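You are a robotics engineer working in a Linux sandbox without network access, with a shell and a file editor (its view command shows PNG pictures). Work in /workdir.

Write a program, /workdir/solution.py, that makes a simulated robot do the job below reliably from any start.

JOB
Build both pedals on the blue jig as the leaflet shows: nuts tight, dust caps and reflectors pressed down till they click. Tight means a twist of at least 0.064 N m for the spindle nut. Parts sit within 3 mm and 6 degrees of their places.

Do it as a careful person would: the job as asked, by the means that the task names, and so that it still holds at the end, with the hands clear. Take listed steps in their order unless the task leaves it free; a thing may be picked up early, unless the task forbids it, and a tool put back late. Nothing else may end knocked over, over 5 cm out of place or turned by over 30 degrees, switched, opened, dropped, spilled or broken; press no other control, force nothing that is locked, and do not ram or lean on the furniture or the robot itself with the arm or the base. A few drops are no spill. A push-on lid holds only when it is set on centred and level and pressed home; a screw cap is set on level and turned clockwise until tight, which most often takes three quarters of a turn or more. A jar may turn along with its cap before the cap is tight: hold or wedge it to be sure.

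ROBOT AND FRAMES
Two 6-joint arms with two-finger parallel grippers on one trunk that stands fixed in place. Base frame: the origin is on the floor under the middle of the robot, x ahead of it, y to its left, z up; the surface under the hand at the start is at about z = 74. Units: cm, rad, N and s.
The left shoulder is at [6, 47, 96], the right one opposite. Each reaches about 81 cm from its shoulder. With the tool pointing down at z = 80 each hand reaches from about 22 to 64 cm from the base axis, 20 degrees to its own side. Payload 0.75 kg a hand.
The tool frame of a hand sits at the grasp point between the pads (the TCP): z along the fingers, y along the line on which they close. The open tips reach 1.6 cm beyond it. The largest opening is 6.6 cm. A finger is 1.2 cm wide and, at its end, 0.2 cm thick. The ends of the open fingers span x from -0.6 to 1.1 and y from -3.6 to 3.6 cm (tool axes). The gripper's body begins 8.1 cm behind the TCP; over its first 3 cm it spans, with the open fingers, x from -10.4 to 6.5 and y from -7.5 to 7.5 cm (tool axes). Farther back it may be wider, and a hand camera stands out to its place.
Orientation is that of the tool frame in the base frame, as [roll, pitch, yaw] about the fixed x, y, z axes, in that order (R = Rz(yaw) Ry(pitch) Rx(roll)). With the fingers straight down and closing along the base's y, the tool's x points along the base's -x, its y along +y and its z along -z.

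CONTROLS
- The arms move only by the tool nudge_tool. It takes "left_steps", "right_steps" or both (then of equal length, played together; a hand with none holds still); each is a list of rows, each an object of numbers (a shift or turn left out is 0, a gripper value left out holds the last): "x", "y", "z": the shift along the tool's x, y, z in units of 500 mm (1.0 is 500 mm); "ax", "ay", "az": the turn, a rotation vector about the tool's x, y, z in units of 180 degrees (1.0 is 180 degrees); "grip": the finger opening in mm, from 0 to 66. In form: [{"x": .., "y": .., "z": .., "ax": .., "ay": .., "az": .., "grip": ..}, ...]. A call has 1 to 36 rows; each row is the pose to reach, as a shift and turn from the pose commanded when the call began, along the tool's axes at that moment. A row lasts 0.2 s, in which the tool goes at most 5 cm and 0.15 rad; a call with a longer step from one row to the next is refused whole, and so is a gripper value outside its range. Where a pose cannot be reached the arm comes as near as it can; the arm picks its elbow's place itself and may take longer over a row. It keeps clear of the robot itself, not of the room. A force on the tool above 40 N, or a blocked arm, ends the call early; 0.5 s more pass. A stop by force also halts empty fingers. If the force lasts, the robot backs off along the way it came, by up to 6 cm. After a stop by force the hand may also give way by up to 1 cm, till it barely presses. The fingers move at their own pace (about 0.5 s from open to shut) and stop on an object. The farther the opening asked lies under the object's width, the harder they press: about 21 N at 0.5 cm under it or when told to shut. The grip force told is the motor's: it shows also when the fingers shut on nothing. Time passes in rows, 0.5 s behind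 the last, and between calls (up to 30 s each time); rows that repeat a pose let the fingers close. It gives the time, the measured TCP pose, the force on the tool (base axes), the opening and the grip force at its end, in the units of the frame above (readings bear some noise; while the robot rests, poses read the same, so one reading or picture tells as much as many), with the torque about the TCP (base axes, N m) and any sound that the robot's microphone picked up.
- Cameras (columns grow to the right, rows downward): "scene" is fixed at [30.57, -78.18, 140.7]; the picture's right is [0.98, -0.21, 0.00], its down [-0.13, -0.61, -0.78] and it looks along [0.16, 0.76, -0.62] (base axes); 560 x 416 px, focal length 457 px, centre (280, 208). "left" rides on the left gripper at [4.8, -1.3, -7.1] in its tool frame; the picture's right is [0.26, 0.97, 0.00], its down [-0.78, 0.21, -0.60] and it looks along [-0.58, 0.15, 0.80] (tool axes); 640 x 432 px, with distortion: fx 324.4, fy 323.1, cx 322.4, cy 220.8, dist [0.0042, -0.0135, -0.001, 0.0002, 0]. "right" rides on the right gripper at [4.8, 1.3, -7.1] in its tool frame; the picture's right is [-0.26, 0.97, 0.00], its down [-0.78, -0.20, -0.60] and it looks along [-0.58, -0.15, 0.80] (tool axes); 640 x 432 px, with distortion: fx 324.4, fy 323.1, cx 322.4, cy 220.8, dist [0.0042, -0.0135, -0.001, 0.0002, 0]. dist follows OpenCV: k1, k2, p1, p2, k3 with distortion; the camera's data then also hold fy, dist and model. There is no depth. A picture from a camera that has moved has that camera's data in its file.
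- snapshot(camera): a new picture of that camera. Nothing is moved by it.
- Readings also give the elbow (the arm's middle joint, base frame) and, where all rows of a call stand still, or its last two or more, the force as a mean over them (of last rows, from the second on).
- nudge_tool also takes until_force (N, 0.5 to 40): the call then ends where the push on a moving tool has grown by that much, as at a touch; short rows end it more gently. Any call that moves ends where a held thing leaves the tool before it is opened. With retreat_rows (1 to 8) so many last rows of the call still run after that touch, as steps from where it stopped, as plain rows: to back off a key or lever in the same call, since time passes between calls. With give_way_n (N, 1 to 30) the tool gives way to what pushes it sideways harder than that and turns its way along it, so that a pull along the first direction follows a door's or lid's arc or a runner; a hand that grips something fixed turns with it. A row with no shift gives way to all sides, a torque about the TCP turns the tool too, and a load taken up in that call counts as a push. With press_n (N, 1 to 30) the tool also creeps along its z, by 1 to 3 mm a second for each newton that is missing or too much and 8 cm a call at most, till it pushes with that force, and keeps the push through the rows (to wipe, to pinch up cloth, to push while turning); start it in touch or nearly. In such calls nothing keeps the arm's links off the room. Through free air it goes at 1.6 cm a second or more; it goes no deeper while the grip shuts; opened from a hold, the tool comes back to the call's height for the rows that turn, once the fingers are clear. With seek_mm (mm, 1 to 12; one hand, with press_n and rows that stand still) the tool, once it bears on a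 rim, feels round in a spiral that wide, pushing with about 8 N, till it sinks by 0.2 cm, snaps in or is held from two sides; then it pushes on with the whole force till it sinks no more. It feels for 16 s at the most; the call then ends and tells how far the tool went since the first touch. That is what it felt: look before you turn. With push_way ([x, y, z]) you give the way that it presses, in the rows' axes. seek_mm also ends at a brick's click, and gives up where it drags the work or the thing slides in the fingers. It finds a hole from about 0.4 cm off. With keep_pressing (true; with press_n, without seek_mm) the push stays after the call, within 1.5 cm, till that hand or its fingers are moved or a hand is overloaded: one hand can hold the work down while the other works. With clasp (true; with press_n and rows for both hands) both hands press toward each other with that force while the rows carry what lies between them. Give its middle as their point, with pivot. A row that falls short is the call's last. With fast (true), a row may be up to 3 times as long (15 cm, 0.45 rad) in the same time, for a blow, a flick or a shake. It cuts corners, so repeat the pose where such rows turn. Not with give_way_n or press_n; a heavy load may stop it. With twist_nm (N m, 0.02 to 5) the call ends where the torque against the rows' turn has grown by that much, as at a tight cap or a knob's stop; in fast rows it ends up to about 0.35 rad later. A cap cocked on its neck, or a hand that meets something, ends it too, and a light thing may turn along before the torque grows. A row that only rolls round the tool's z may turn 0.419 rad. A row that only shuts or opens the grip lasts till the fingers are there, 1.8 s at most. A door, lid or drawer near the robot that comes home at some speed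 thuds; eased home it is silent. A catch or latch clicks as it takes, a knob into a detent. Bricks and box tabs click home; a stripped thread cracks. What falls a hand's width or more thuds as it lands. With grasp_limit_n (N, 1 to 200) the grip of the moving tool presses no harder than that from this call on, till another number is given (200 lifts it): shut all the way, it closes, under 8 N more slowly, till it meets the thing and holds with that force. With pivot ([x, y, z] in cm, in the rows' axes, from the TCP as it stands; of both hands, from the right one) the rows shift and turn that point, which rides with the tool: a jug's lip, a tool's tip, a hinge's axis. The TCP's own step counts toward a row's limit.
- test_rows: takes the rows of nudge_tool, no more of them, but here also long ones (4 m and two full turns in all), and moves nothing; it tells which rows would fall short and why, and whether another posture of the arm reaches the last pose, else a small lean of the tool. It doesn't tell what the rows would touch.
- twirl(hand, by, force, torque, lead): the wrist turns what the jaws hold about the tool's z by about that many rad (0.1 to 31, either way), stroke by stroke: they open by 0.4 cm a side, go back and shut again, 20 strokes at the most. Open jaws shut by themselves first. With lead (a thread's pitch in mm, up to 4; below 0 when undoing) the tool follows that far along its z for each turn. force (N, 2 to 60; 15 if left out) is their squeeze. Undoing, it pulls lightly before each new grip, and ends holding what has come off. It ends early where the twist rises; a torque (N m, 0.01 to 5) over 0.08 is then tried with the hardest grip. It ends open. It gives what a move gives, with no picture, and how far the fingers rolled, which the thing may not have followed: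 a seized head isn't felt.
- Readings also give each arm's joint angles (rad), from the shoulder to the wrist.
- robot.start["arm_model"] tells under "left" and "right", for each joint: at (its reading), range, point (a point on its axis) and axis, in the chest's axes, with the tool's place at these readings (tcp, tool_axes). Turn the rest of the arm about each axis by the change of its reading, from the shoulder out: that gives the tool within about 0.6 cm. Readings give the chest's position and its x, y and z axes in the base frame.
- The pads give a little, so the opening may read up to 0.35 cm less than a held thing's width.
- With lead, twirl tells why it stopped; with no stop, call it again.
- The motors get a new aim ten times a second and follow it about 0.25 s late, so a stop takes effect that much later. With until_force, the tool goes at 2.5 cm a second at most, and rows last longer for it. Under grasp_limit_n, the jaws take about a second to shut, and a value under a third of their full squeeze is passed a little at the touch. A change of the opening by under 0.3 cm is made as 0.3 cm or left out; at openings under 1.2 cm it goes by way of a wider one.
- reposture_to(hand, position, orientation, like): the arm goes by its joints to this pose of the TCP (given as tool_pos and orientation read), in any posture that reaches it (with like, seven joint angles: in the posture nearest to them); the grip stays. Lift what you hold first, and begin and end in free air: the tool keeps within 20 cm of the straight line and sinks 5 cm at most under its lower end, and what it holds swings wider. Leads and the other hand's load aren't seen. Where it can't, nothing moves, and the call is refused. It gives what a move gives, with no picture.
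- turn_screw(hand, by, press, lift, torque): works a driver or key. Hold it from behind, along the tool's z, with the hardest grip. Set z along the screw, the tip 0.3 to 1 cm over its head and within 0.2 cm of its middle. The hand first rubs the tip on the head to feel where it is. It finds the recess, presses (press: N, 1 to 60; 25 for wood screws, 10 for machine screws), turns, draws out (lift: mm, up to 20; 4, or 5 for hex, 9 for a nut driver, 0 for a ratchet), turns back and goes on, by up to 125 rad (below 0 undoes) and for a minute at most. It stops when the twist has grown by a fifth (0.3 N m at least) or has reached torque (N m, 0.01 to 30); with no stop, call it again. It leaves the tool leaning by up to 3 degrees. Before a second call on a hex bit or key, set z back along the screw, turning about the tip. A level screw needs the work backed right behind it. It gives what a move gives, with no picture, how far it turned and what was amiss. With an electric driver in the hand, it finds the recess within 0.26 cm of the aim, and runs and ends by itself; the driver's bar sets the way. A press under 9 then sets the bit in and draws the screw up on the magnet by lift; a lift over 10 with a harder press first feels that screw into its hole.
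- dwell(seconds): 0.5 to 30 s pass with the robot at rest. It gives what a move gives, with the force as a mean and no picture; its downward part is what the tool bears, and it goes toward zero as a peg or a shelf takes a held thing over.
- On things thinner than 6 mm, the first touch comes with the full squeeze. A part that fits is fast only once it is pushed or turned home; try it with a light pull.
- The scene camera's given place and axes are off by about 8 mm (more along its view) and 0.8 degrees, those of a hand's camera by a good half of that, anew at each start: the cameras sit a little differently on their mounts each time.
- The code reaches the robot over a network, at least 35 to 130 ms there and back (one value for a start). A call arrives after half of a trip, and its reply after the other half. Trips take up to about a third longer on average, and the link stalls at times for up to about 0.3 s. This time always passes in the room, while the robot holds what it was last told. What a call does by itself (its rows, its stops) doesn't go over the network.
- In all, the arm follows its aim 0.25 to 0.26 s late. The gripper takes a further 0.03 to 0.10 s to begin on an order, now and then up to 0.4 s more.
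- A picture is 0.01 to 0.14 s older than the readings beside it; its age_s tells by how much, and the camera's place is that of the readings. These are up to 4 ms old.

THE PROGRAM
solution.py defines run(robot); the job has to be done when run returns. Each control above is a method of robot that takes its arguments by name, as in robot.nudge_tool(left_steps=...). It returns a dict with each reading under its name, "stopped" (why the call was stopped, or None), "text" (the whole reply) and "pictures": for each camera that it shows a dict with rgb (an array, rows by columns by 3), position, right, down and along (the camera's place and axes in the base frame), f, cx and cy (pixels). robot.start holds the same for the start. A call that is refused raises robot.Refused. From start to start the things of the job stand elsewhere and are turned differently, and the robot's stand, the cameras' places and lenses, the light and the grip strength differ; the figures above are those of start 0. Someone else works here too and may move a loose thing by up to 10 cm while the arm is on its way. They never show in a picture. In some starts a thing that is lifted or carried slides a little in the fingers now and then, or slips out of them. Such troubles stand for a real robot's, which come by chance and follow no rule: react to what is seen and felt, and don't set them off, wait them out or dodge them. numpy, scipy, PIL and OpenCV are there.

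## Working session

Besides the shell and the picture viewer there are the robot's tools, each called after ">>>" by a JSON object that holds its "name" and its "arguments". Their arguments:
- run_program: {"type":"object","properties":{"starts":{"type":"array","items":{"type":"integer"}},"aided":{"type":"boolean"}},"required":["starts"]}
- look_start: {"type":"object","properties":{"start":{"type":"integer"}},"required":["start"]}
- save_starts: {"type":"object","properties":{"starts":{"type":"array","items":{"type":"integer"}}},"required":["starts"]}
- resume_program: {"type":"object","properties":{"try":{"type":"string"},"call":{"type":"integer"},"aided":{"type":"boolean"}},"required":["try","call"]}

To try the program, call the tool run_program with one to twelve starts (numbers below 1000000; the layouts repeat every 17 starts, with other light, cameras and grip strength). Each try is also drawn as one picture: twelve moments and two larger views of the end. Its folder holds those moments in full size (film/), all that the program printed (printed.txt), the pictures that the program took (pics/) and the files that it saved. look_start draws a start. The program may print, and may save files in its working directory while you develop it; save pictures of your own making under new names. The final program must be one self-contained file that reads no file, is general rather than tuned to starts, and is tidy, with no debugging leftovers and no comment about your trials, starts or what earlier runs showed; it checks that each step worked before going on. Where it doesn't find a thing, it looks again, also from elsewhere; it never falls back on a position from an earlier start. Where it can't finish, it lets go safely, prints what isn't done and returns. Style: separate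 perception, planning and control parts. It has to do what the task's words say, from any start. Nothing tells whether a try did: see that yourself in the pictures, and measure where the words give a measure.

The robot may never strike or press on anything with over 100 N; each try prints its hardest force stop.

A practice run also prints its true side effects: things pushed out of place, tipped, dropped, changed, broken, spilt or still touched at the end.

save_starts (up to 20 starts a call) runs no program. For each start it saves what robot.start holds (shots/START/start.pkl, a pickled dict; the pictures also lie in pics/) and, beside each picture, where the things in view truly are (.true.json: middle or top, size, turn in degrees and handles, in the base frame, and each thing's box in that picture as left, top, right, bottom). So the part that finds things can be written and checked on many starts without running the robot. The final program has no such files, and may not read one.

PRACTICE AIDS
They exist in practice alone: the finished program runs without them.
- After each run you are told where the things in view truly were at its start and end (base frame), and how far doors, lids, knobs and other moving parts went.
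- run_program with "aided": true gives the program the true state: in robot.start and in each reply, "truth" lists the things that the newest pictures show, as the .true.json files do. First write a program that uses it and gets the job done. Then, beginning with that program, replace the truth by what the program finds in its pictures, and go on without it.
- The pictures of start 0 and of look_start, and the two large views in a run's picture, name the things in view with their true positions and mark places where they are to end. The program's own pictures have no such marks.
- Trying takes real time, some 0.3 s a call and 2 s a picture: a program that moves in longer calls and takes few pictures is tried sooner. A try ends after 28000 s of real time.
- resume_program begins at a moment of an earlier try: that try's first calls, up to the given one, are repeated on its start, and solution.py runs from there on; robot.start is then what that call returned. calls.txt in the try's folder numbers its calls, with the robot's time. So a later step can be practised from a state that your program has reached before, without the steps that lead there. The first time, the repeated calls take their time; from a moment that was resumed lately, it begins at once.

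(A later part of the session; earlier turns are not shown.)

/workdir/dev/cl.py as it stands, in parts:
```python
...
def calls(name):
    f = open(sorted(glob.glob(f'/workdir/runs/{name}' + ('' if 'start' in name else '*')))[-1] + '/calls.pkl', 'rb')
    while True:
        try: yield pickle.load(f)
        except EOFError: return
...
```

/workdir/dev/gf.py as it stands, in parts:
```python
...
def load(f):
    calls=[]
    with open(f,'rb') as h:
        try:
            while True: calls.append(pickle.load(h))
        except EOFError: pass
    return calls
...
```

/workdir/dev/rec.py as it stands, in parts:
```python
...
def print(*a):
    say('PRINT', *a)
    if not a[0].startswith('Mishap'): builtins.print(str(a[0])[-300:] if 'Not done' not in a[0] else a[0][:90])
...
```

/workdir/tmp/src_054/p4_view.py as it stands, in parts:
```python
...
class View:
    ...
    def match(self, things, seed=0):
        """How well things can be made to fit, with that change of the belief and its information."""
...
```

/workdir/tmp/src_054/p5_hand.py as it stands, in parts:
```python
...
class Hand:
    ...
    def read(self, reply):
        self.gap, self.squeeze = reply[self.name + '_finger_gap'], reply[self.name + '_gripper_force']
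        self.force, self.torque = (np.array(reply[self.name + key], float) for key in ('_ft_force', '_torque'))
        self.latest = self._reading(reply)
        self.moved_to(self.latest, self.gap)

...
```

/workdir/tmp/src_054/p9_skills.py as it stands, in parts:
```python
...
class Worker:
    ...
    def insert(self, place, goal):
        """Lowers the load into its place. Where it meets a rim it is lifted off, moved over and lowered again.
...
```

View /workdir/tmp/a.png

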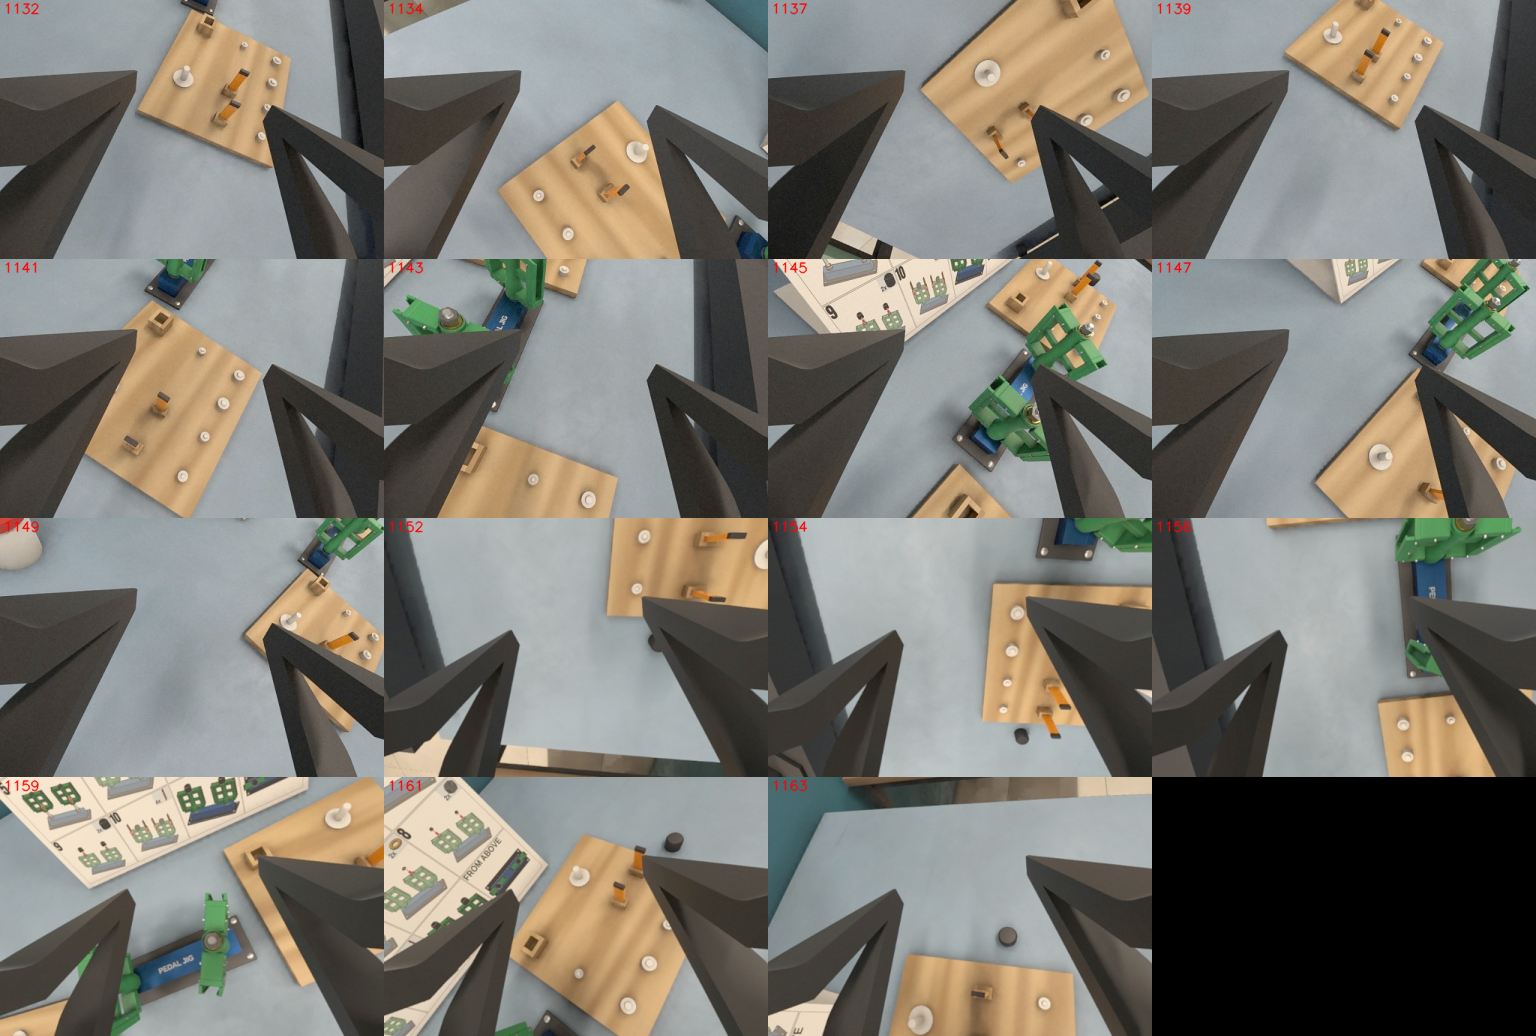

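```bash
cd /workdir; cat > dev/slips.py <<'EOF'
import sys, re, glob
for run in sys.argv[1:]:
  for d in sorted(glob.glob(f'/workdir/runs/{run}_start*')):
    L = open(d + '/log.txt').read().splitlines()
    for i, l in enumerate(L):
        if 'MISHAP' in l and 'left the fingers' in l:
            stop = next((x for x in L[max(0,i-4):i] if 'STOP' in x), '')
            act = next((x for x in L[i::-1] if re.search('PICK|INSERT|SET_DOWN', x)), '')
            plan = next((x for x in L[i::-1] if ' plan ' in x), '')
            at = next((x for x in L[i:i+30] if 'FIND' in x), '')
            sp = next((x for x in L[i:i+90] if 'spot True' in x), '')
            m = re.search(r'row (\d+)', stop)
            print(d.split('/')[-1], l.split()[0], l.split()[3], act, 'row', m and m[1], '|', re.sub(r' +', ' ', ' '.join(re.findall(r'at \[.*?\]', plan))), '| lost', re.search(r'\[.*?\]', at)[0] if at else '', '| found', re.search(r'\[.*?\] tilt \d+', sp)[0] if sp else '')
EOF
python dev/slips.py 040 041 042 043 044 045 046 047 048 049 050 051 054; sed -n 286,312p src/p7_plan.py
```

```text
041_start110 #273 body #271 INSERT left row 11 | at [45.8 31.7 86.7] at [53.6 -2.1 86.8] | lost [ 47.   28.6 106.6] | found [46.  30.9 79.8] tilt 0
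043_start112 #50 spindle #29 PICK right row None | at [ 62.9 -25.7 83.1] at [ 54.3 -10.9 80.6] | lost [ 55.5 -11.8  86.5] | found [59.7  8.1 74.9] tilt 92
043_start113 #47 spindle #29 PICK right row None | at [ 60.4 -14.6 83.2] at [53.8 -1. 80.4] | lost [ 59.8 -12.6  86.4] | found [ 57.4 -19.8  76.2] tilt 93
043_start114 #81 spindle #61 PICK right row None | at [ 60.7 -20.8 83.4] at [53.7 -6. 80.7] | lost [54.  -5.5 86.6] | found [ 47.8 -11.1  74.8] tilt 94
043_start115 #48 spindle #29 PICK right row None | at [ 64.7 -19.1 82.9] at [53.7 -5.7 80.3] | lost [ 62.  -14.4  86.6] | found 
043_start116 #50 spindle #29 PICK right row None | at [ 53.1 -21.5 83.4] at [ 54.1 -11.3 80.7] | lost [ 54.1 -10.9  86.7] | found [ 52.6 -26.7  76.2] tilt 94
043_start117 #41 spindle #29 PICK right row None | at [ 57.7 -22.6 80.2] at [54.1 -6.1 80.5] | lost [ 58.1 -22.   84.6] | found [ 61.5 -36.5  76.2] tilt 94
043_start118 #48 spindle #29 PICK right row None | at [ 62.1 -14.6 83.1] at [53.7 -5.9 80.4] | lost [53.9 -5.5 87.1] | found [ 50.5 -11.4  75.8] tilt 97
043_start119 #46 spindle #29 PICK right row None | at [ 63.9 -16. 82.5] at [53.8 -5.5 80.5] | lost [ 62.9 -15.1  86.3] | found [ 49.8 -12.7  76.9] tilt 89
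043_start120 #49 spindle #29 PICK right row None | at [ 64.2 -21.7 83.3] at [54.5 -5.7 80.7] | lost [54.2 -5.3 86.5] | found 
043_start121 #118 spindle #47 INSERT right row None | at [54. -5.1 84.7] at [53.9 -5.5 80.5] | lost [53.7 -5.7 86.1] | found [54.3 10.7 77.9] tilt 94
044_start122 #87 spindle #81 INSERT right row 18 | at [ 59.4 -19.4 83. ] at [ 54.4 -10. 80.5] | lost [54.6 -9.8 84.1] | found [ 47.  -16.7  77.2] tilt 74
044_start124 #1434 reflector #1432 INSERT right row 21 | at [ 39.7 -32.1 84.4] at [50.1 -6.1 88.4] | lost [50.1 -5.7 93.9] | found [ 44.2 -21.6  76.2] tilt 91
044_start127 #302 body #285 PICK left row 6 | at [45.4 31.9 84.1] at [53.4 -2.1 86.9] | lost [45.5 31.3 82.4] | found [46.3 37.6 75.2] tilt 91
044_start129 #1248 reflector #1246 INSERT left row 15 | at [45.3 34.7 84. ] at [52.6 -1. 88.3] | lost [54.6  7.3 95.2] | found [52.5 26.3 75.6] tilt 90
044_start131 #1224 reflector #1222 INSERT left row 8 | at [58.8 39.6 84.2] at [53.1 3.3 88.5] | lost [59.6 37.6 94. ] | found [63.7 43.4 75.6] tilt 90
045_start113 #46 spindle #30 PICK left row None | at [67.8 23.3 83.2] at [54.1 12.8 80.6] | lost [54.2 12.7 85.2] | found [67.7 23.2 81.7] tilt 0
045_start114 #52 spindle #30 PICK left row None | at [66.3 21.8 83.3] at [53.8 7.7 80.6] | lost [53.9  7.4 85.2] | found [58.1  4.8 76.6] tilt 70
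045_start115 #46 spindle #30 PICK left row None | at [65.6 21.7 83.2] at [53.8 7.7 80.5] | lost [54.   7.5 85.2] | found [57.5 23.4 75.8] tilt 99
045_start116 #51 spindle #30 PICK left row None | at [63.8 10.3 83.3] at [53.9 3. 80.4] | lost [54.1  2.6 85.3] | found [50.6 10.2 76.4] tilt 73
045_start117 #51 spindle #30 PICK left row None | at [68.4 26.4 83.1] at [54.1 7.4 80.5] | lost  | found 
045_start118 #47 spindle #30 PICK left row None | at [51.4 18.7 83.1] at [53.9 7.6 80.4] | lost [54.1  7.4 85. ] | found [57.5  4.  76.3] tilt 113
045_start118 #289 spindle #268 PICK right row None | at [ 61.7 -15. 82.8] at [53.6 -6.1 80.5] | lost [53.8 -5.7 85.3] | found [54.7  0.6 78.2] tilt 91
045_start119 #46 spindle #30 PICK left row None | at [50.6 18. 83.3] at [53.6 8. 80.6] | lost [53.8  8.  85.2] | found [44.  17.3 76.9] tilt 103
045_start119 #484 spindle #467 PICK right row None | at [ 63.8 -16.4 82.3] at [53.4 -5.6 80.4] | lost [53.7 -5.8 84.8] | found [69.2 -3.6 74.8] tilt 93
046_start112 #49 spindle #30 PICK left row None | at [54.9 17.5 83.2] at [54.3 2.9 80.4] | lost [54.4  2.4 90.7] | found 
046_start113 #46 spindle #30 PICK left row None | at [67.9 23.4 83. ] at [54.1 12.9 80.5] | lost [58.7 15.  86.9] | found [64.3 18.1 80.3] tilt 0
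046_start113 #158 spindle #139 PICK right row None | at [ 60.6 -14.6 83.1] at [54.1 -0.8 80.4] | lost [55.1 -2.  86.6] | found [51.8 -5.  74.5] tilt 91
046_start114 #50 spindle #30 PICK left row None | at [66.4 21.7 83.2] at [53.8 7.5 80.6] | lost  | found [ 68.7 -12.8  74.7] tilt 92
046_start114 #76 spindle #57 PICK right row None | at [ 60.8 -20.8 83.1] at [53.8 -6.1 80.5] | lost [53.9 -6.  85.3] | found [ 68.7 -12.8  74.7] tilt 92
046_start115 #50 spindle #30 PICK left row None | at [65.6 21.5 83.3] at [53.8 7.7 80.6] | lost [60.3 13.9 92. ] | found [67.7 12.5 74.9] tilt 98
046_start116 #45 spindle #30 PICK left row None | at [63.7 10.7 83. ] at [53.9 3.3 80.5] | lost [53.9  2.9 85.4] | found [52.   9.3 76.8] tilt 103
046_start116 #159 spindle #144 PICK right row None | at [ 53.1 -20.5 83.2] at [ 54. -10.1 80.5] | lost [ 54.  -10.   85.8] | found [ 42.  -12.3  74.7] tilt 95
046_start117 #51 spindle #30 PICK left row None | at [68.4 26.7 83.1] at [54. 7.5 80.7] | lost [58.3 11.2 86.9] | found [55.9 15.9 74.7] tilt 94
046_start117 #172 spindle #151 PICK right row None | at [ 57.5 -22.7 82.9] at [53.8 -6.3 80.5] | lost [ 55.5 -10.6  86.4] | found [ 50.7 -11.4  74.8] tilt 94
046_start118 #49 spindle #30 PICK left row None | at [51.7 18.8 83.2] at [53.9 7.7 80.5] | lost [54.   7.4 85.1] | found [53.6  1.8 77.9] tilt 93
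046_start118 #135 spindle #115 PICK right row None | at [ 61.7 -15. 82.6] at [53.6 -6. 80.3] | lost  | found 
046_start119 #51 spindle #30 PICK left row None | at [50.5 18. 83.5] at [53.5 8. 80.7] | lost [53.5  7.9 86.5] | found [31.8 27.7 74.9] tilt 93
046_start119 #183 spindle #163 PICK right row None | at [ 63.3 -16.4 82.1] at [53.5 -5.7 80.4] | lost [53.5 -6.  85.2] | found 
049_start146 #182 seal #167 PICK right row 6 | at [ 47.8 -28.8 77.6] at [ 53.8 -10.9 79.9] | lost [ 48.2 -28.7  79.4] | found [ 48.2 -28.4  76.3] tilt 54
049_start147 #341 body #339 INSERT left row 9 | at [40.3 19. 85.2] at [54.2 12.7 86.9] | lost [48.3 14.2 96.4] | found [33.6 11.  75.2] tilt 91
049_start147 #378 body #376 INSERT left row 16 | at [32.1 10.1 78.3] at [53. 12.5 84.3] | lost [42.2 10.5 92.9] | found [43.1 16.6 75.2] tilt 91
050_start158 #298 body #296 INSERT left row 5 | at [67.3 38.4 86.1] at [54.2 7.6 86.7] | lost [67.2 38.2 92.3] | found [70.8 43.8 76. ] tilt 104
051_start168 #319 body #310 INSERT left row 3 | at [34.3 31.6 78.5] at [53.6 7.8 88.2] | lost [50.9 10.7 85.6] | found [54.   7.6 82.2] tilt 0
051_start175 #54 spindle #46 INSERT left row 32 | at [65.6 20.6 83.1] at [54.2 7.5 80.6] | lost [59.7 13.2 86.7] | found [59.6 15.5 81.6] tilt 14
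051_start175 #455 body #453 INSERT right row 3 | at [ 38.4 -47.7 77.9] at [53.5 -6.1 88.2] | lost [ 38.6 -41.9  83. ] | found [ 38.4 -40.8  75.2] tilt 91
051_start177 #325 body #323 INSERT left row 6 | at [50.9 46.3 85.1] at [54.2 7.7 87. ] | lost [50.8 45.8 94.7] | found [60.2 50.2 75.2] tilt 91
054_start183 #355 body #337 PICK right row 6 | at [68.3 -4.4 83.9] at [53. -6.1 88.2] | lost [68.7 -3.7 81.2] | found [71.5  0.1 75.2] tilt 91
054_start186 #420 body #418 INSERT right row 7 | at [ 62.8 -40.1 85.2] at [53.9 -6.1 86.9] | lost [ 62.9 -38.7  95.6] | found [ 62.1 -51.8  75.2] tilt 91
054_start187 #1130 cap #1128 INSERT left row 9 | at [45.2 44.5 78.5] at [53.4 8.3 88.3] | lost [48.4 39.1 90.7] | found 
            total = totals[h, k] + self.crowding(hands[h], runs[:, k], gap, skip)
            best = (total, hands[h], k) if total < best[0] else best
        if best[1] is None:
            raise Mishap('neither hand gets there')
        return best

    def _aloft(self, hand, tool, height, gap, load):
        """A pose raised until nothing hangs under a height, and drawn in and righted as far as the arm needs."""
        tool = raised(tool, max(0, height - np.vstack(self._points(hand, tool, gap, load))[:, 2].min()))
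        wrist = tool[:3, 3] - Kinematics.HAND * tool[:3, 2] - hand.shoulder
        excess = np.hypot(*wrist[:2]) - math.sqrt(max(58.8 ** 2 - wrist[2] ** 2, 400))
        return hand.tool_at(hand.kinematics.confine(hand.joints_for(shifted(tool, -max(excess, 0) * unit(wrist * [1, 1, 0])))))

    def route(self, hand, target, gap, load=None):
        """Joint readings on the lowest way to a pose that keeps well clear of everything.
        Where all ways are tight, the hand draws back before it rises."""
        def room_at(tool):
            return min(*self.room(hand, tool, gap, load), self.apart(hand, tool) - 4)

        start, best = hand.tool.pose, (-np.inf, None)
        ends = [(end[:3, 3], room_at(end) - 0.3) for end in (start, target)]
        for retreat, height in itertools.product((0, 5), (0, 80, 85, 91, 94, 98, 102)):
            clear = backed(start, retreat)
            if retreat and not height and (best[0] > -1.2 or not hand.reaches(clear)):
                break
            first, last = (self._aloft(hand, end, height, gap, load) if height else end for end in (clear, target))
            rise = [hand.joints, *straight(hand, start, clear, 2), *straight(hand, clear, first, 2)]
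```

```bash
cd /workdir; awk '{n=substr($1,2)+0} n>=548 && n<=590' runs/054_start189/log.txt | grep -v " look " | cut -c1-170;  python dev/vs.py 054_start189 4 2.0 $(ls runs/054_start189/v | grep jpg | sort -n | awk -F. '$1>=562 && $1<590 {print $1":230,110,190,170"}')
```

```text
#550   settled [-1.67  0.34 -0.3 ] F [-0.3  0.1  0.7]
#551   track washer 0.90/91 washer free [ 49.1 -37.7  76.4] tilt 0 yaw 6
#555   settled [ 0.44 -0.16 -0.3 ] F [-0.1 -0.1  1.5]
#556   grip 0 gap 1.47 N 25.2 Fz 1.8 tz -0.04
#558   track washer 0.84/81 (array([ 0.14, -0.01,  1.32]), array([-119.11,  100.15,  -34.6 ]))
#558 plan 0.4 right final pt [0.  0.  0.1] skew 0 way 0 az -73 lean -32 at [ 49.1 -36.6  80.1] -> az 20 lean -33 at [53.3 -6.  88.6]
#558 INSERT right
#560   track washer 0.79/75 (array([ 0.14, -0.01,  1.33]), array([-119.36,  100.21,  -34.43]))
#560   track body 0.79/120 body built [54.1 -5.7 82.2] tilt 0 yaw -100
#562   track washer 0.83/72 (array([ 0.14, -0.  ,  1.32]), array([-119.51,  100.4 ,  -34.23]))
#564   track washer 0.82/73 (array([ 0.15, -0.  ,  1.32]), array([-119.61,  100.5 ,  -34.15]))
#564   track body 0.84/132 body built [54.1 -5.7 82.2] tilt 0 yaw -100
#564  feel [0.35 1.63] h 13.15 up -0.00 F [1.2 0.7 1.1]
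#565  sunk to 12.55 F [ 0.4 -0.9  5.8]
#566   track washer 0.87/73 (array([0.15, 0.  , 1.31]), array([-119.62,  100.59,  -34.14]))
#566   track body 0.75/148 body built [54.2 -5.7 82.2] tilt 0 yaw -100
#566  feel [-0.71  1.16] h 12.53 up -0.00 F [ 0.4 -0.9  5.8]
#568  sunk to 12.53 F [-0.3 -1.1  4.2]
#569   track washer 0.78/72 (array([0.16, 0.  , 1.31]), array([-119.59,  100.64,  -34.16]))
#569   track body 0.75/149 body built [54.2 -5.7 82.2] tilt 0 yaw -99
#569  feel [-0.87  1.23] h 12.54 up -0.01 F [-0.3 -1.1  4.2]
#571  sunk to 12.46 F [2.2 3.7 8.1]
#572   track washer 0.82/57 (array([0.14, 0.  , 1.26]), array([-120.23,  101.53,  -33.03]))
#572   track body 0.75/141 body built [54.2 -5.7 82.2] tilt 0 yaw -100
#572  feel [-0.1   1.29] h 12.46 up 0.00 F [2.2 3.7 8.1]
#576  sunk to 12.14 F [-3.7 -4.2  4.6]
#577   track washer 0.56/37 (array([ 0.23, -0.  ,  1.34]), array([-120.06,  101.44,  -33.18]))
#577   track body 0.75/158 body built [54.1 -5.8 82.2] tilt 1 yaw -96
#577  feel [0.36 0.87] h 12.08 up 0.01 F [-3.7 -4.2  4.6]
#579   grip 2.6 gap 2.62 N 0.0 Fz -1.7 tz 0.05
#581   track body 0.82/293 body built [54.1 -5.7 82.2] tilt 0 yaw -96
#581 confirms False washer ['washe 0.44/26'] presence 0.02
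#583   track body 0.76/339 body built [54.1 -5.7 82.2] tilt 0 yaw -96
#583 confirms False washer ['washe 0.45/28'] presence 0.03
#583 MISHAP the washer is not in its place
#583 PRINT Mishap: the washer is not in its place.
#583 == BUILD the right pedal's washer t=874 cpu=322
#586   track body 0.71/639 body built [54.1 -5.7 82.2] tilt 0 yaw -96
#589   track body 0.76/557 body built [54.1 -5.7 82.2] tilt 0 yaw -96
#589 confirms False washer ['washe 0.65/36'] presence 0.04
#589 confirms False washer ['washe 0.62/38'] presence 0.03
#589 FIND washer lost [54.  -5.7 86.8] tilt 0 yaw 100
```

View /workdir/tmp/a.png

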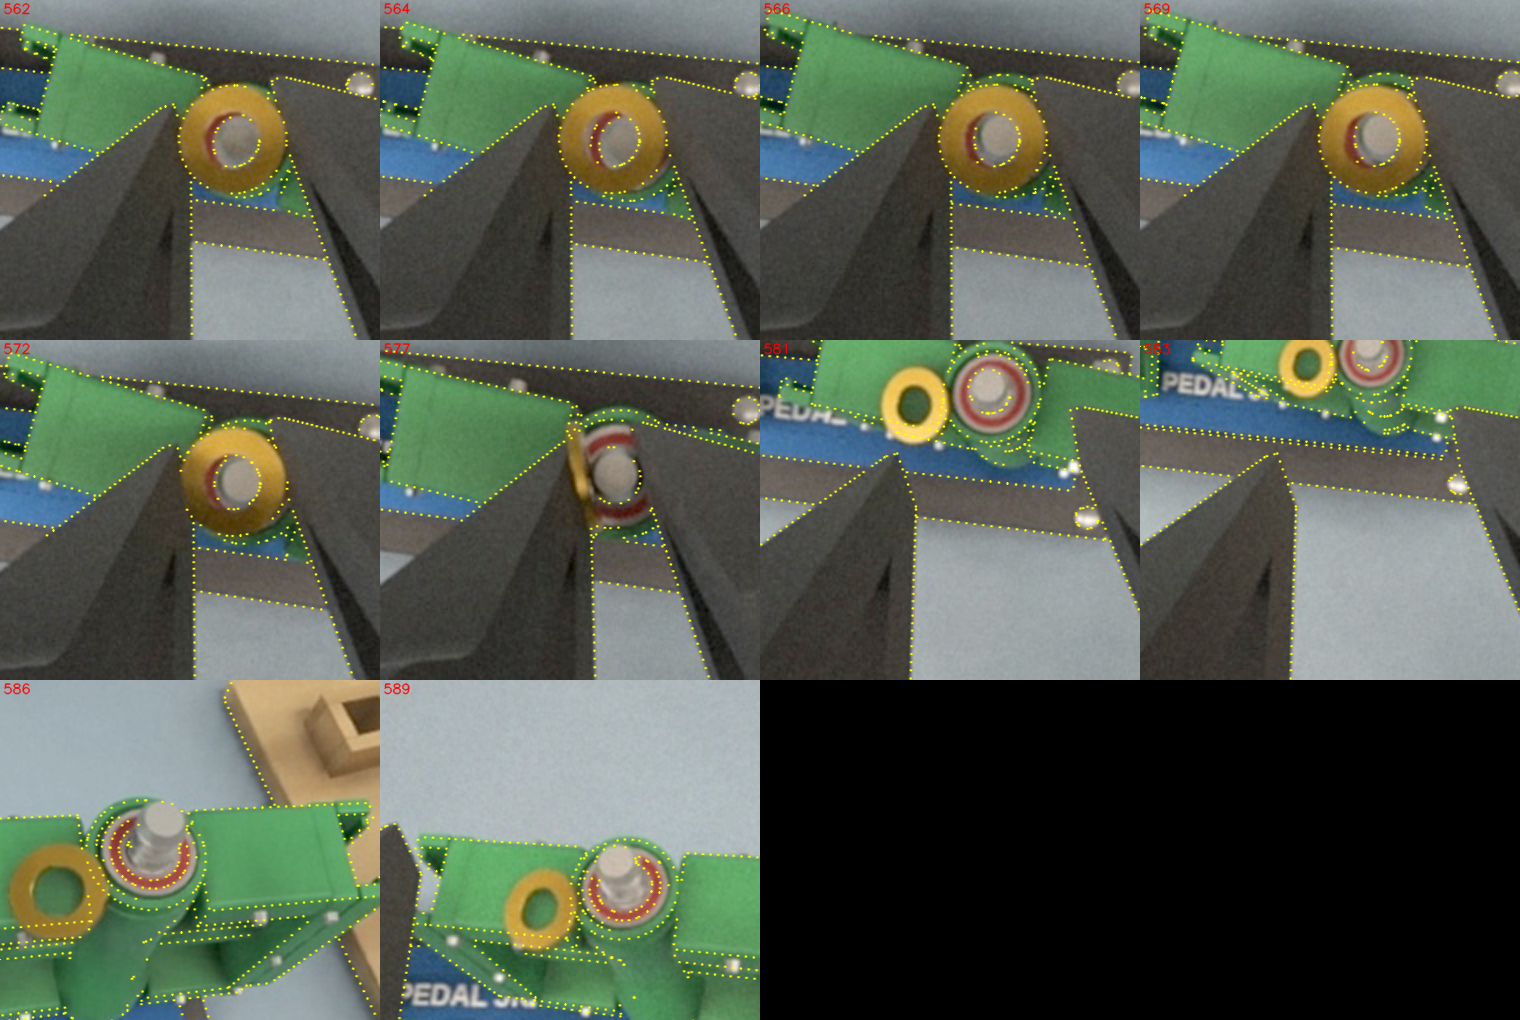

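```bash
cd /workdir; cat dev/rec.py | head -n 120; python - <<'EOF'
import pickle, numpy as np
C = pickle.load(open('/workdir/runs/054_start189/calls.pkl','rb'))
print(type(C), len(C)); print(C[570] if isinstance(C, list) else list(C.items())[:1])
EOF
```

```text
# ---- development only ----
import pickle, time, sys, types, os, traceback
np.set_printoptions(suppress=True, precision=2, linewidth=200)
LOG = open('log.txt', 'a', buffering=1)
import builtins
def say(*a): builtins.print('#%d' % REC.count, *a, file=LOG)
def print(*a):
    say('PRINT', *a)
    if not a[0].startswith('Mishap'): builtins.print(str(a[0])[-300:] if 'Not done' not in a[0] else a[0][:90])
class Recorder:
    def __init__(s, robot, first=0): s.r, s.start, s.Refused, s.count, s.clock, s.calls = robot, robot.start, robot.Refused, first, 0, open('calls.pkl', 'wb')
    def __getattr__(s, name):
        if name.startswith('__'): raise AttributeError(name)
        def call(**kw):
            out = getattr(s.r, name)(**kw); s.count += 1; s.clock = out.get('clock', s.clock); s.last = out
            slim = dict(out, pictures={k: {a: b for a, b in p.items() if a != 'rgb'} for k, p in out.get('pictures', {}).items()}); slim.pop('text', None)
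            pickle.dump((s.count, name, kw, slim), s.calls); s.calls.flush()
            if out.get('stopped'): say('STOP', out['stopped'])
            for k in out:
                if 'hear' in k or 'reach' in k: say(k, out[k])
            return out
        return call
class _P(pickle.Pickler):
    def persistent_id(s, o):
        if isinstance(o, Recorder): return 'robot'
        if isinstance(o, type) and globals().get(o.__name__) is o and o.__name__ not in ('ConvexHull', 'Rotation'): return 'class ' + o.__name__
        for k, v in SHAPES.items():
            if o is v: return 'shape ' + k
def checkpoint(job):
    os.makedirs('ck', exist_ok=True)
    with open('ck/%d.pkl' % REC.count, 'wb') as f: _P(f).dump(job)
def restore(path, robot):
    class U(pickle.Unpickler):
        def persistent_load(s, k): return robot if k == 'robot' else globals()[k[6:]] if k.startswith('class') else SHAPES[k[6:]]
    job = U(open(path, 'rb')).load()
    for p in job.places: p.fit = FITS[p.kind]
    for h, w in job.workers.items(): w.partner = job.workers[job.scene.other(h)]
    return job
def draw(view):
    os.makedirs('v', exist_ok=True); zero = view.belief.zero()
    cv2.imwrite('v/%d.jpg' % view.number, view.rgb[..., ::-1], [cv2.IMWRITE_JPEG_QUALITY, 96])
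    pts = [view._motion(o, zero)[0] for o in view.outlines([t for t in view.things if t.name != 'tray' or 1], zero, 4.0)]
    np.save('v/%d.npy' % view.number, np.vstack(pts).astype(np.float32) if pts else np.zeros((0, 2)))
def safely(f, *a, **k):
    try: f(*a, **k)
    except (Halt, Mishap): raise
    except Exception as e: say('HOOK ERROR', repr(e)[:150])
def hook(cls, name, before=None, after=None):
    inner = cls.__dict__[name]; static = isinstance(inner, staticmethod); inner = getattr(cls, name)
    def f(*a, **k):
        if before: safely(before, *a, **k)
        r = inner(*a, **k)
        if after: safely(after, r, *a, **k)
        return r
    setattr(cls, name, staticmethod(f) if static else f)
def att(T): return 'az %.0f lean %.0f at %s' % (math.atan2(T[1, 2], T[0, 2]) / DEG, math.atan2(-T[2, 0], -T[2, 2]) / DEG, T[:3, 3].round(1))
def where(p): return '%s %s %s tilt %.0f yaw %.0f' % (p.name, getattr(p, 'state', 'FIXED'), apply(p.pose, p.shape.middle).round(1), angle_between(p.axis, EZ) / DEG, math.atan2(p.pose[1, 0], p.pose[0, 0]) / DEG)
def watched(r, w, part):
    cam = w.hand.camera.pose; across = part.holder.tool.pose[:3, 1]; ray = unit(part.position - cam[:3, 3])
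    body = np.vstack(w.planner._points(part.holder, part.holder.tool.pose, .4, None)[0]) - cam[:3, 3]
    clear = np.linalg.norm(np.cross(body, ray), axis=1)[body @ ray < np.linalg.norm(part.position - cam[:3, 3])]
    say('WATCH', w.hand.name, 'parked' if w.parked else '', 'off %.0f' % (math.acos(abs(unit(ray * [1, 1, 0]) @ across)) / DEG), 'elev %.0f' % (math.asin(-ray[2]) / DEG), 'apart %.1f' % w.planner.apart(w.hand, w.hand.tool.pose), 'clear %.1f' % clear.min(initial=99), att(w.hand.tool.pose))
def instrument():
    hook(Worker, 'watch', after=watched)
    def numbered(r, scene, hand): r.number = REC.count; r.notes = []
    hook(Scene, 'view', after=numbered)
    hook(View, 'fit', after=lambda r, v, things, *a: hasattr(v, 'notes') and v.count and v.notes.append('%s %.2f/%d' % (things[0].name[:5], r, v.count)))
    hook(View, 'track', after=lambda r, v, t, *a: say('  track %s %.2f/%d' % (t.name, r, v.count), (t.local[:3, 3], turn_vector(t.local[:3, :3]) / DEG) if t.parent and t.state == 'held' else where(t)) or (getattr(t, 'state', 0) != 'held' and draw(v)))
    hook(Worker, 'look', after=lambda v, w, *a, **k: (say('  look', w.hand.name, *v.notes), draw(v)))
    hook(Scene, 'spot', after=lambda r, s, p, views, *a: (say('spot', r, where(p), [(v.number, v.notes[-1]) for v in views[-3:] if v.notes]), [draw(v.recall(s.things)) for v in views]))
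    hook(Scene, 'find_flats', before=lambda p, views: say('flats', [int(2 * np.argmin(v.recall().shading_errors(p, np.arange(-90, 90, 2) * DEG)) - 90) for v in views]))
    hook(HandView, 'washer_offset', after=lambda r, *a: say('washer', r[:2]))
    hook(Scene, 'confirms', after=lambda r, v, p: say('confirms', r, p.name, v.notes[-1:], 'presence %.2f' % v.presence(p)))
    hook(Planner, 'pressing', after=lambda r, *a: say('  pressing %.1f' % r[0], r[1].name, att(pose(axes=r[2]))))
    hook(Hunt, 'leads', after=lambda r, h, *a: say('leads', [apply(T, h.shape.middle).round(1) for T in r]))
    hook(Job, 'leg', after=lambda l, s, place, detour=None: l.hand is None or say('plan %.1f' % l.cost, l.hand.name, 'final' if l.final else 'REST', 'pt', l.grasp.point, 'skew %.0f way %s' % (np.linalg.norm(l.grasp.skew) / DEG, l.grasp.ways[0]), att(place.part.pose @ l.grasp.tool), '->', att(l.target @ l.grasp.tool)))
    hook(Worker, '_feel', after=lambda r, w, place, *a: say(' feel', r[0][:2] * 10, 'h %.2f up %.2f' % r[1:], 'F', w.hand.force))
    hook(Worker, '_sink', after=lambda r, w, place, *a: say(' sunk to %.2f' % w._offset(place)[1], 'F', w.hand.force))
    hook(Worker, 'settle', after=lambda r, w, T, pt, *a, **k: say('  settled', (apply(w.hand.tool.pose, pt) - apply(T, pt)) * 10, 'F', w.hand.force))
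    hook(Arm, 'grip', after=lambda r, a, o, *x, **k: say('  grip', o, 'gap', a.hand.gap, 'N', a.hand.squeeze, 'Fz', a.hand.force[2], 'tz', a.hand.torque[2]))
    hook(Arm, 'push', after=lambda r, a, T, pt, way, fs: say(' push', max(fs), r, (apply(a.hand.tool.pose, pt) - apply(T, pt)) * 10, 'F', a.hand.force, 'gap', a.hand.gap))
    hook(Worker, '_twist', after=lambda r, w, idle: say('  twist %.3f' % r, 'gap', w.hand.gap, 'Fz', w.hand.force[2], 'z %.2f' % w.hand.latest[2, 3]))
    hook(Worker, '_stroke', after=lambda r, w, t, step, idle: say(' stroke', 'tight' if r else 'free' if w.hand.gap > 1.05 else 'lost', 'from %.0f' % (step / DEG), 'n', len(idle)))
    hook(Job, 'bring_forward', before=lambda j, place: say('== FORWARD', place))
    for n in ('inspect', 'pick', 'insert', 'set_down', 'press', 'sweep', 'screw', 'centre_washer'): hook(Worker, n, before=lambda w, *a, n=n: say(n.upper(), w.hand.name))
    hook(Worker, 'sweep', after=lambda r, w, body, by, *a: say('swept by %.0f' % (by / DEG), where(body)))
    hook(Worker, 'drag', before=lambda w, p, T, s: say('DRAG', w.hand.name, where(p), att(T), 'by', s), after=lambda r, w, *a: say('dragged F', w.hand.force))
    hook(Job, 'find', before=lambda j, p, *a: say('FIND', where(p)))
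    hook(Job, 'build', before=lambda j, place: (say('== BUILD', place, 't=%.0f cpu=%.0f' % (REC.clock, time.process_time())), checkpoint(j)))
    hook(Job, 'explore', after=lambda r, j: (say('jig', j.scene.jig.position, 'leaflet', j.scene.leaflet.position), checkpoint(j)))
    def mishap(s, *a): Exception.__init__(s, *a); say('MISHAP', *a)
    Mishap.__init__ = mishap
class Halt(Exception): pass
def jump(job, call):
    """the checkpoint is older than the moment resumed: take up the arms as they are"""
    REC.count = call
    for w in job.workers.values():
        w.hand.read(REC.start); w.arm._take_up_command(); w.parked = False
def run(robot):
    global REC
    REC = Recorder(robot); instrument(); path = globals().get('RESUME')
    if path: REC.count = int(os.path.basename(path)[:-4])
    job = restore(path, REC) if path else Job(REC)
    if 'prepare' in globals(): prepare(job)
    try: job.work()
    except Halt: pass
    except Exception: say(traceback.format_exc()); print(traceback.format_exc()[-600:])
    say('END t=%.0f cpu=%.0f' % (REC.clock, time.process_time())); checkpoint(job); job.finish()
<class 'tuple'> 4Traceback (most recent call last):
  File "<stdin>", line 3, in <module>
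AttributeError: 'tuple' object has no attribute 'items'
```

```bash
cd /workdir; cat > dev/calls.py <<'EOF'
import pickle, sys, numpy as np
np.set_printoptions(suppress=True, precision=2, linewidth=200)
def load(run):
    f = open(f'/workdir/runs/{run}/calls.pkl', 'rb'); out = {}
    while True:
        try: c = pickle.load(f); out[c[0]] = c
        except Exception: return out
if __name__ == '__main__':
    C = load(sys.argv[1]); side = sys.argv[2]; q0 = None
    for n in range(int(sys.argv[3]), int(sys.argv[4]) + 1):
        _, name, kw, r = C[n]
        if name == 'snapshot': continue
        rows = kw.get(side + '_steps', [])
        q = np.array(r[side + '_joint angles']); q0 = q if q0 is None else q0
        print(n, name[:5], len(rows), np.array([rows[-1].get(k, 0) * 50 for k in 'xyz']) if rows else '', np.array(r[side + '_tool_pos']), 'dq', np.delete(q - q0, 2) * 1000, 'F', r[side + '_ft_force'], 'gap', r[side + '_finger_gap'], r[side + '_gripper_force'])
EOF
python dev/calls.py 054_start189 right 561 579; python dev/st.py 054 051 | tail -n 22
```

```text
561 nudge 3 [-0.29  0.03  0.46] [53.08 -5.57 89.9 ] dq [0. 0. 0. 0. 0. 0.] F [0.4, 1.0, 3.4] gap 1.47 24.7
563 nudge 1 [-0.29 -0.05  0.42] [53.09 -5.43 89.48] dq [  0.   7.   6.   0. -14.   5.] F [1.2, 0.7, 1.1] gap 1.47 24.8
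565 nudge 4 [-0.55  0.08  0.71] [53.09 -5.4  88.85] dq [  0.  11.  21.  -9. -38.  16.] F [0.4, -0.9, 5.8] gap 1.47 25.0
567 nudge 1 [ 2.41 -0.01 -2.74] [53.02 -5.48 89.57] dq [  0.   2.  11.   5. -15.  -2.] F [1.1, 0.6, -2.5] gap 1.47 25.0
568 nudge 5 [-2.54  0.15  2.73] [53.1  -5.48 88.82] dq [  0.   9.  25.  -9. -40.  17.] F [-0.3, -1.1, 4.2] gap 1.47 25.3
570 nudge 1 [ 2.43 -0.02 -2.83] [53.11 -5.4  89.39] dq [ -2.   9.   2.   5. -10.  -2.] F [0.5, 0.5, -3.1] gap 1.45 24.7
571 nudge 4 [-2.54  0.16  2.73] [53.17 -5.39 88.74] dq [ -2.  14.  20.  -5. -42.   7.] F [2.2, 3.7, 8.1] gap 1.39 25.2
573 nudge 2 [ 1.07 -0.02 -0.96] [53.02 -5.72 88.9 ] dq [ -7.  18.  -7.  30.  11. -18.] F [-3.6, -4.6, -2.0] gap 0.84 24.8
574 nudge 3 [-1.06  0.11  1.08] [53.06 -5.67 88.43] dq [ -9.  26.  -8.  33.   6. -23.] F [0.6, 0.6, 1.7] gap 0.84 25.1
575 nudge 1 [ 1.35 -0.01 -1.76] [53.03 -5.69 88.42] dq [ -7.  19.   9.  25. -14. -12.] F [5.0, 5.7, -1.7] gap 0.84 25.0
576 nudge 2 [-1.55  0.03  1.93] [53.05 -5.61 88.41] dq [ -5.  21.   7.  19. -15. -11.] F [-3.7, -4.2, 4.6] gap 0.84 24.9
578 nudge 2 [ 1.37  0.01 -2.16] [52.92 -5.73 88.42] dq [-5. 19.  9. 25. -8. -9.] F [6.1, 5.1, -3.1] gap 0.84 25.0
579 nudge 1 [ 0. -0. -0.] [52.9  -5.72 88.48] dq [-5. 18.  9. 25. -7. -9.] F [2.3, 3.5, -1.7] gap 2.62 0.0
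fwd               0/0        0/0        0/0        0/0        0/0       93/0       80/0        0/0        0/0        0/0        0/0       91/0        0/0        0/0        0/0        0/0       86/0        0/0        0/0        0/0        0/0        0/0       97/0       73/0
spindle l        75/2       73/2       75/2       76/2      134/8       48/2       52/3      117/7       80/2   298/3!!!       76/2       42/2       74/2       68/2       81/2       73/3       46/2       71/2       67/2       67/2      133/9       87/3       48/3       72/4
spindle r        44/2       47/2       51/2       50/3       49/2       46/2       59/4       82/5       50/2       82/4       56/3       48/2       70/4      101/6       53/4       46/2       41/2       52/3       53/3       48/2       47/2       47/2       49/2       49/2
seal l           57/2       73/3       75/2       61/2       64/2       59/2       82/2       70/2       61/2       56/2       85/2       63/2       64/2       62/2       62/2       57/2       64/2       74/2       56/2       56/2       68/3       70/2       65/2       66/2
seal r           68/2       60/2       58/2       68/2       79/2       69/2       88/2       73/2       82/2       82/2       62/2       65/2       44/2       59/2       57/2       62/2       59/2       66/2       67/2       53/2       76/2       74/3       86/2       78/2
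inner b l        65/2       58/2       54/2       64/2       54/3       54/2       74/3       52/2       54/2       53/2       45/2       58/2       57/3       56/2       64/2       54/2       55/2       62/2       61/2       69/2       61/2       60/2       56/3       57/2
inner b r        56/2       53/2       57/2       59/2       50/2       56/2       64/2       52/2       74/2   118/2!!!       58/2       64/2       55/2       52/2       57/2       60/2       54/2       54/2       63/2       52/2       58/2       62/2       51/2       68/2
body l           64/3       82/4    351/3!!       74/3       64/2       78/3       82/4     123/14       62/2       68/2       64/2   217/2!!!       71/4       63/2       80/2       71/2       60/2       80/5       75/3       67/2       84/4       68/3       74/3       72/3
body r           65/3       72/2       63/3       90/3       67/2       78/3       69/3       60/2       79/2   149/2!!!       85/3      112/4       68/2       64/2       92/2       85/4       66/2   419/0!!!       69/2       59/2   137/2!!!       74/2       76/3       72/2
sweep           201/3      300/6      161/4      238/3      229/4     297/10      121/0       54/0      177/2      193/4      173/3      113/4   956/0!!!      166/2      150/2      106/2      230/4       95/3      228/4      121/2      234/5       97/0      274/6       14/0
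outer b l        46/2       58/2       53/3       64/5       48/3       67/4       52/3       56/4       69/6       58/4       42/2       60/3       46/2       63/5       62/4       42/2       53/3      171/3       49/2       46/2       47/2       56/4       54/4       47/2
outer b r        57/4       48/2       63/5       48/2       44/2       70/6       50/3       58/6       50/2       61/5       52/2       55/3       57/4       45/2       47/2       51/2       52/2                  48/2       43/2       49/3       53/3       51/4       49/4
washer l         48/3       58/2       54/2       49/3       47/2       52/3       43/2       54/4       51/2       52/2       48/2       54/2       40/2       53/5       49/3       46/3       54/3       58/3       51/2       52/2       43/2       55/2       44/3       51/4
washer r         44/2       52/3       72/4       67/3       50/2       71/4       49/3       42/2       46/2       44/2       48/2       54/2       45/2       57/5       42/2       55/3       56/4                  51/2       63/4       53/3       55/2       64/3  1137/5!!!
nut l            48/3       61/3       52/3       61/3       54/3       66/5       61/3       50/3     110/15       53/3       51/3       52/3       60/5       49/3       57/3       60/3       46/3       44/3       49/3       46/3       64/3       58/3       43/3   360/5!!!
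screw           591/0      693/0      726/0      703/0      713/0      751/0      678/0      731/0      763/0      734/0      686/0      730/0      914/0      697/0      718/0      642/0      667/0      345/0      635/0      712/0      621/0      719/0      669/0      358/0
nut r            56/3       51/3       81/7       64/3       64/3       56/3       53/3       43/3       64/3       49/3       61/3       76/5      89/15       49/3       46/3       64/3       50/3                  63/3       62/3       45/3       70/5       56/5           
cap l            96/2       51/2       60/2      122/4       67/3       60/2       68/2       63/4       66/3       55/2       53/3       49/2    343/32!       67/4       71/7       58/2       63/7       95/2       47/2       58/2      124/8   440/0!!!       50/2   295/3!!!
press           117/0      120/0      128/0      105/0      118/0      132/0      122/0      128/0      128/0      126/0       66/0       84/0   242/0!!!      107/0      108/0      116/0      104/0       55/0      112/0       99/0      112/0       63/0      117/0       33/0
cap r            54/3       66/2       66/2       58/2       54/2       61/2       63/2       52/2       57/2      109/2 632/114!!!       69/3       53/2       57/2       49/2       54/3       50/2                  60/2       71/6       51/2   166/3!!!      74/10           
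reflect l        83/6        4/0      111/4  618/18!!!      134/7       61/2      132/5      116/4      120/4       68/3       81/4  585/14!!!                 101/4      122/7      65/4!       64/4       52/3        4/0      108/5       54/2                   4/0   360/2!!!
reflect r       127/5      122/4       69/2       70/3       64/2       86/5      121/4     153/11       65/2       59/2             527/16!!!   142/4!!!       65/3       65/3      115/4       54/2                 122/5       54/2       61/4   322/4!!!       67/4           
```

```bash
cd /workdir; cat > tmp/t20.py <<'EOF'
import sys, re, glob
sys.path.insert(0, '/workdir/dev')
from calls import *
kind = sys.argv[1]
for run in sys.argv[2:]:
  for d in sorted(glob.glob(f'/workdir/runs/{run}_start*')):
    L = open(d + '/log.txt').read().splitlines(); C = load(d.split('/')[-1]); cur = None; side = None; rec = []
    for l in L:
        n = int(re.match(r'#(\d+)', l)[1]) if l.startswith('#') else None
        if '== BUILD' in l: cur = kind in l
        if cur and ' INSERT ' in l: side = l.split()[-1]; rec = []; g0 = C[n - 1][3].get(side + '_finger_gap') or C[n][3].get(side + '_finger_gap')
        if cur and side and 'sunk to' in l:
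            r = C[n][3]; rec.append((float(l.split()[3]), r[side + '_ft_force'][2], r[side + '_finger_gap']))
        if cur and side and ('confirms' in l or 'MISHAP' in l):
            if len(rec) > 1: print(d.split('/')[-1], g0, ' '.join('%.2f/%.0f/%.2f' % x for x in rec), '' if 'True' in l else l)
            side = None
EOF
python tmp/t20.py washer 044 047 049 050 051 054
```

```text
050_start154 1.39 12.46/6/1.39 12.42/6/1.39 12.44/7/1.39 12.46/7/1.39 12.08/-0/1.39 
050_start154 1.39 12.58/5/1.38 12.06/3/1.38 
050_start155 1.46 12.46/4/1.46 11.96/1/1.46 
050_start155 1.47 12.47/5/1.46 12.63/5/1.43 12.56/4/1.40 12.51/5/1.40 12.55/5/1.40 12.51/6/1.40 12.54/4/1.40 12.10/0/1.40 
050_start156 1.4 12.48/7/1.40 12.47/4/1.40 11.92/1/1.40 
050_start157 1.45 12.51/4/1.45 11.92/2/1.45 
050_start157 1.42 12.44/5/1.39 12.05/2/1.39 
050_start158 1.46 12.36/4/1.43 12.05/2/1.38 
050_start159 1.46 12.40/5/1.42 12.45/4/1.42 12.07/2/1.42 
050_start160 1.44 12.53/4/1.42 11.99/0/1.42 
050_start161 1.4 12.57/5/1.40 11.96/2/1.40 
050_start161 1.4 12.69/6/1.40 12.68/4/1.40 12.03/2/1.40 
050_start162 1.39 12.59/4/1.39 12.06/2/1.39 
050_start162 1.45 12.51/4/1.45 11.91/4/1.45 
050_start163 1.46 12.52/6/1.41 12.10/1/1.41 
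050_start164 1.4 12.53/4/1.40 12.00/3/1.40 
050_start165 1.41 12.54/4/1.41 12.51/4/1.41 12.53/5/1.41 12.55/6/1.41 12.52/5/1.41 11.98/2/1.41 
051_start166 1.48 12.49/4/1.48 12.09/1/1.48 
051_start167 1.4 12.51/5/1.40 11.99/2/1.40 
051_start168 1.43 12.56/5/1.40 12.56/4/1.40 12.07/3/1.40 
051_start169 1.41 12.49/6/1.41 11.87/0/1.41 
051_start169 1.47 12.56/5/1.47 11.91/2/1.47 
051_start171 1.4 12.57/4/1.40 11.95/1/1.40 
051_start171 1.45 12.59/4/1.45 12.59/4/1.45 11.97/2/1.44 
051_start172 1.47 12.59/5/1.41 12.08/2/1.41 
051_start173 1.43 12.54/4/1.38 12.52/4/1.38 11.93/1/1.38 
054_start179 1.39 12.51/4/1.39 12.52/5/1.39 12.51/5/1.39 12.07/1/1.39 
054_start179 1.46 12.53/4/1.46 12.55/4/1.46 12.51/4/1.46 12.09/-2/1.46 
054_start180 1.45 12.49/4/1.45 12.09/-1/1.45 
054_start181 1.4 12.47/5/1.40 12.00/2/1.40 
054_start181 1.43 12.45/7/1.43 12.04/1/1.40 
054_start182 1.4 12.59/5/1.40 12.09/2/1.40 
054_start182 1.4 12.53/4/1.40 12.53/4/1.40 11.84/0/1.40 
054_start183 1.43 12.52/5/1.41 11.98/2/1.41 
054_start185 1.43 12.54/4/1.41 12.54/4/1.41 12.01/3/1.41 
054_start186 1.44 12.53/4/1.44 11.85/1/1.44 
054_start188 1.4 12.51/5/1.40 12.08/1/1.40 
054_start188 1.46 12.57/6/1.46 12.10/2/1.40 
054_start189 1.41 12.55/8/1.41 12.58/6/1.41 12.01/-2/1.41 
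054_start189 1.47 12.55/6/1.47 12.53/4/1.47 12.46/8/1.39 12.14/5/0.84 #581 confirms False washer ['washe 0.44/26'] presence 0.02
```

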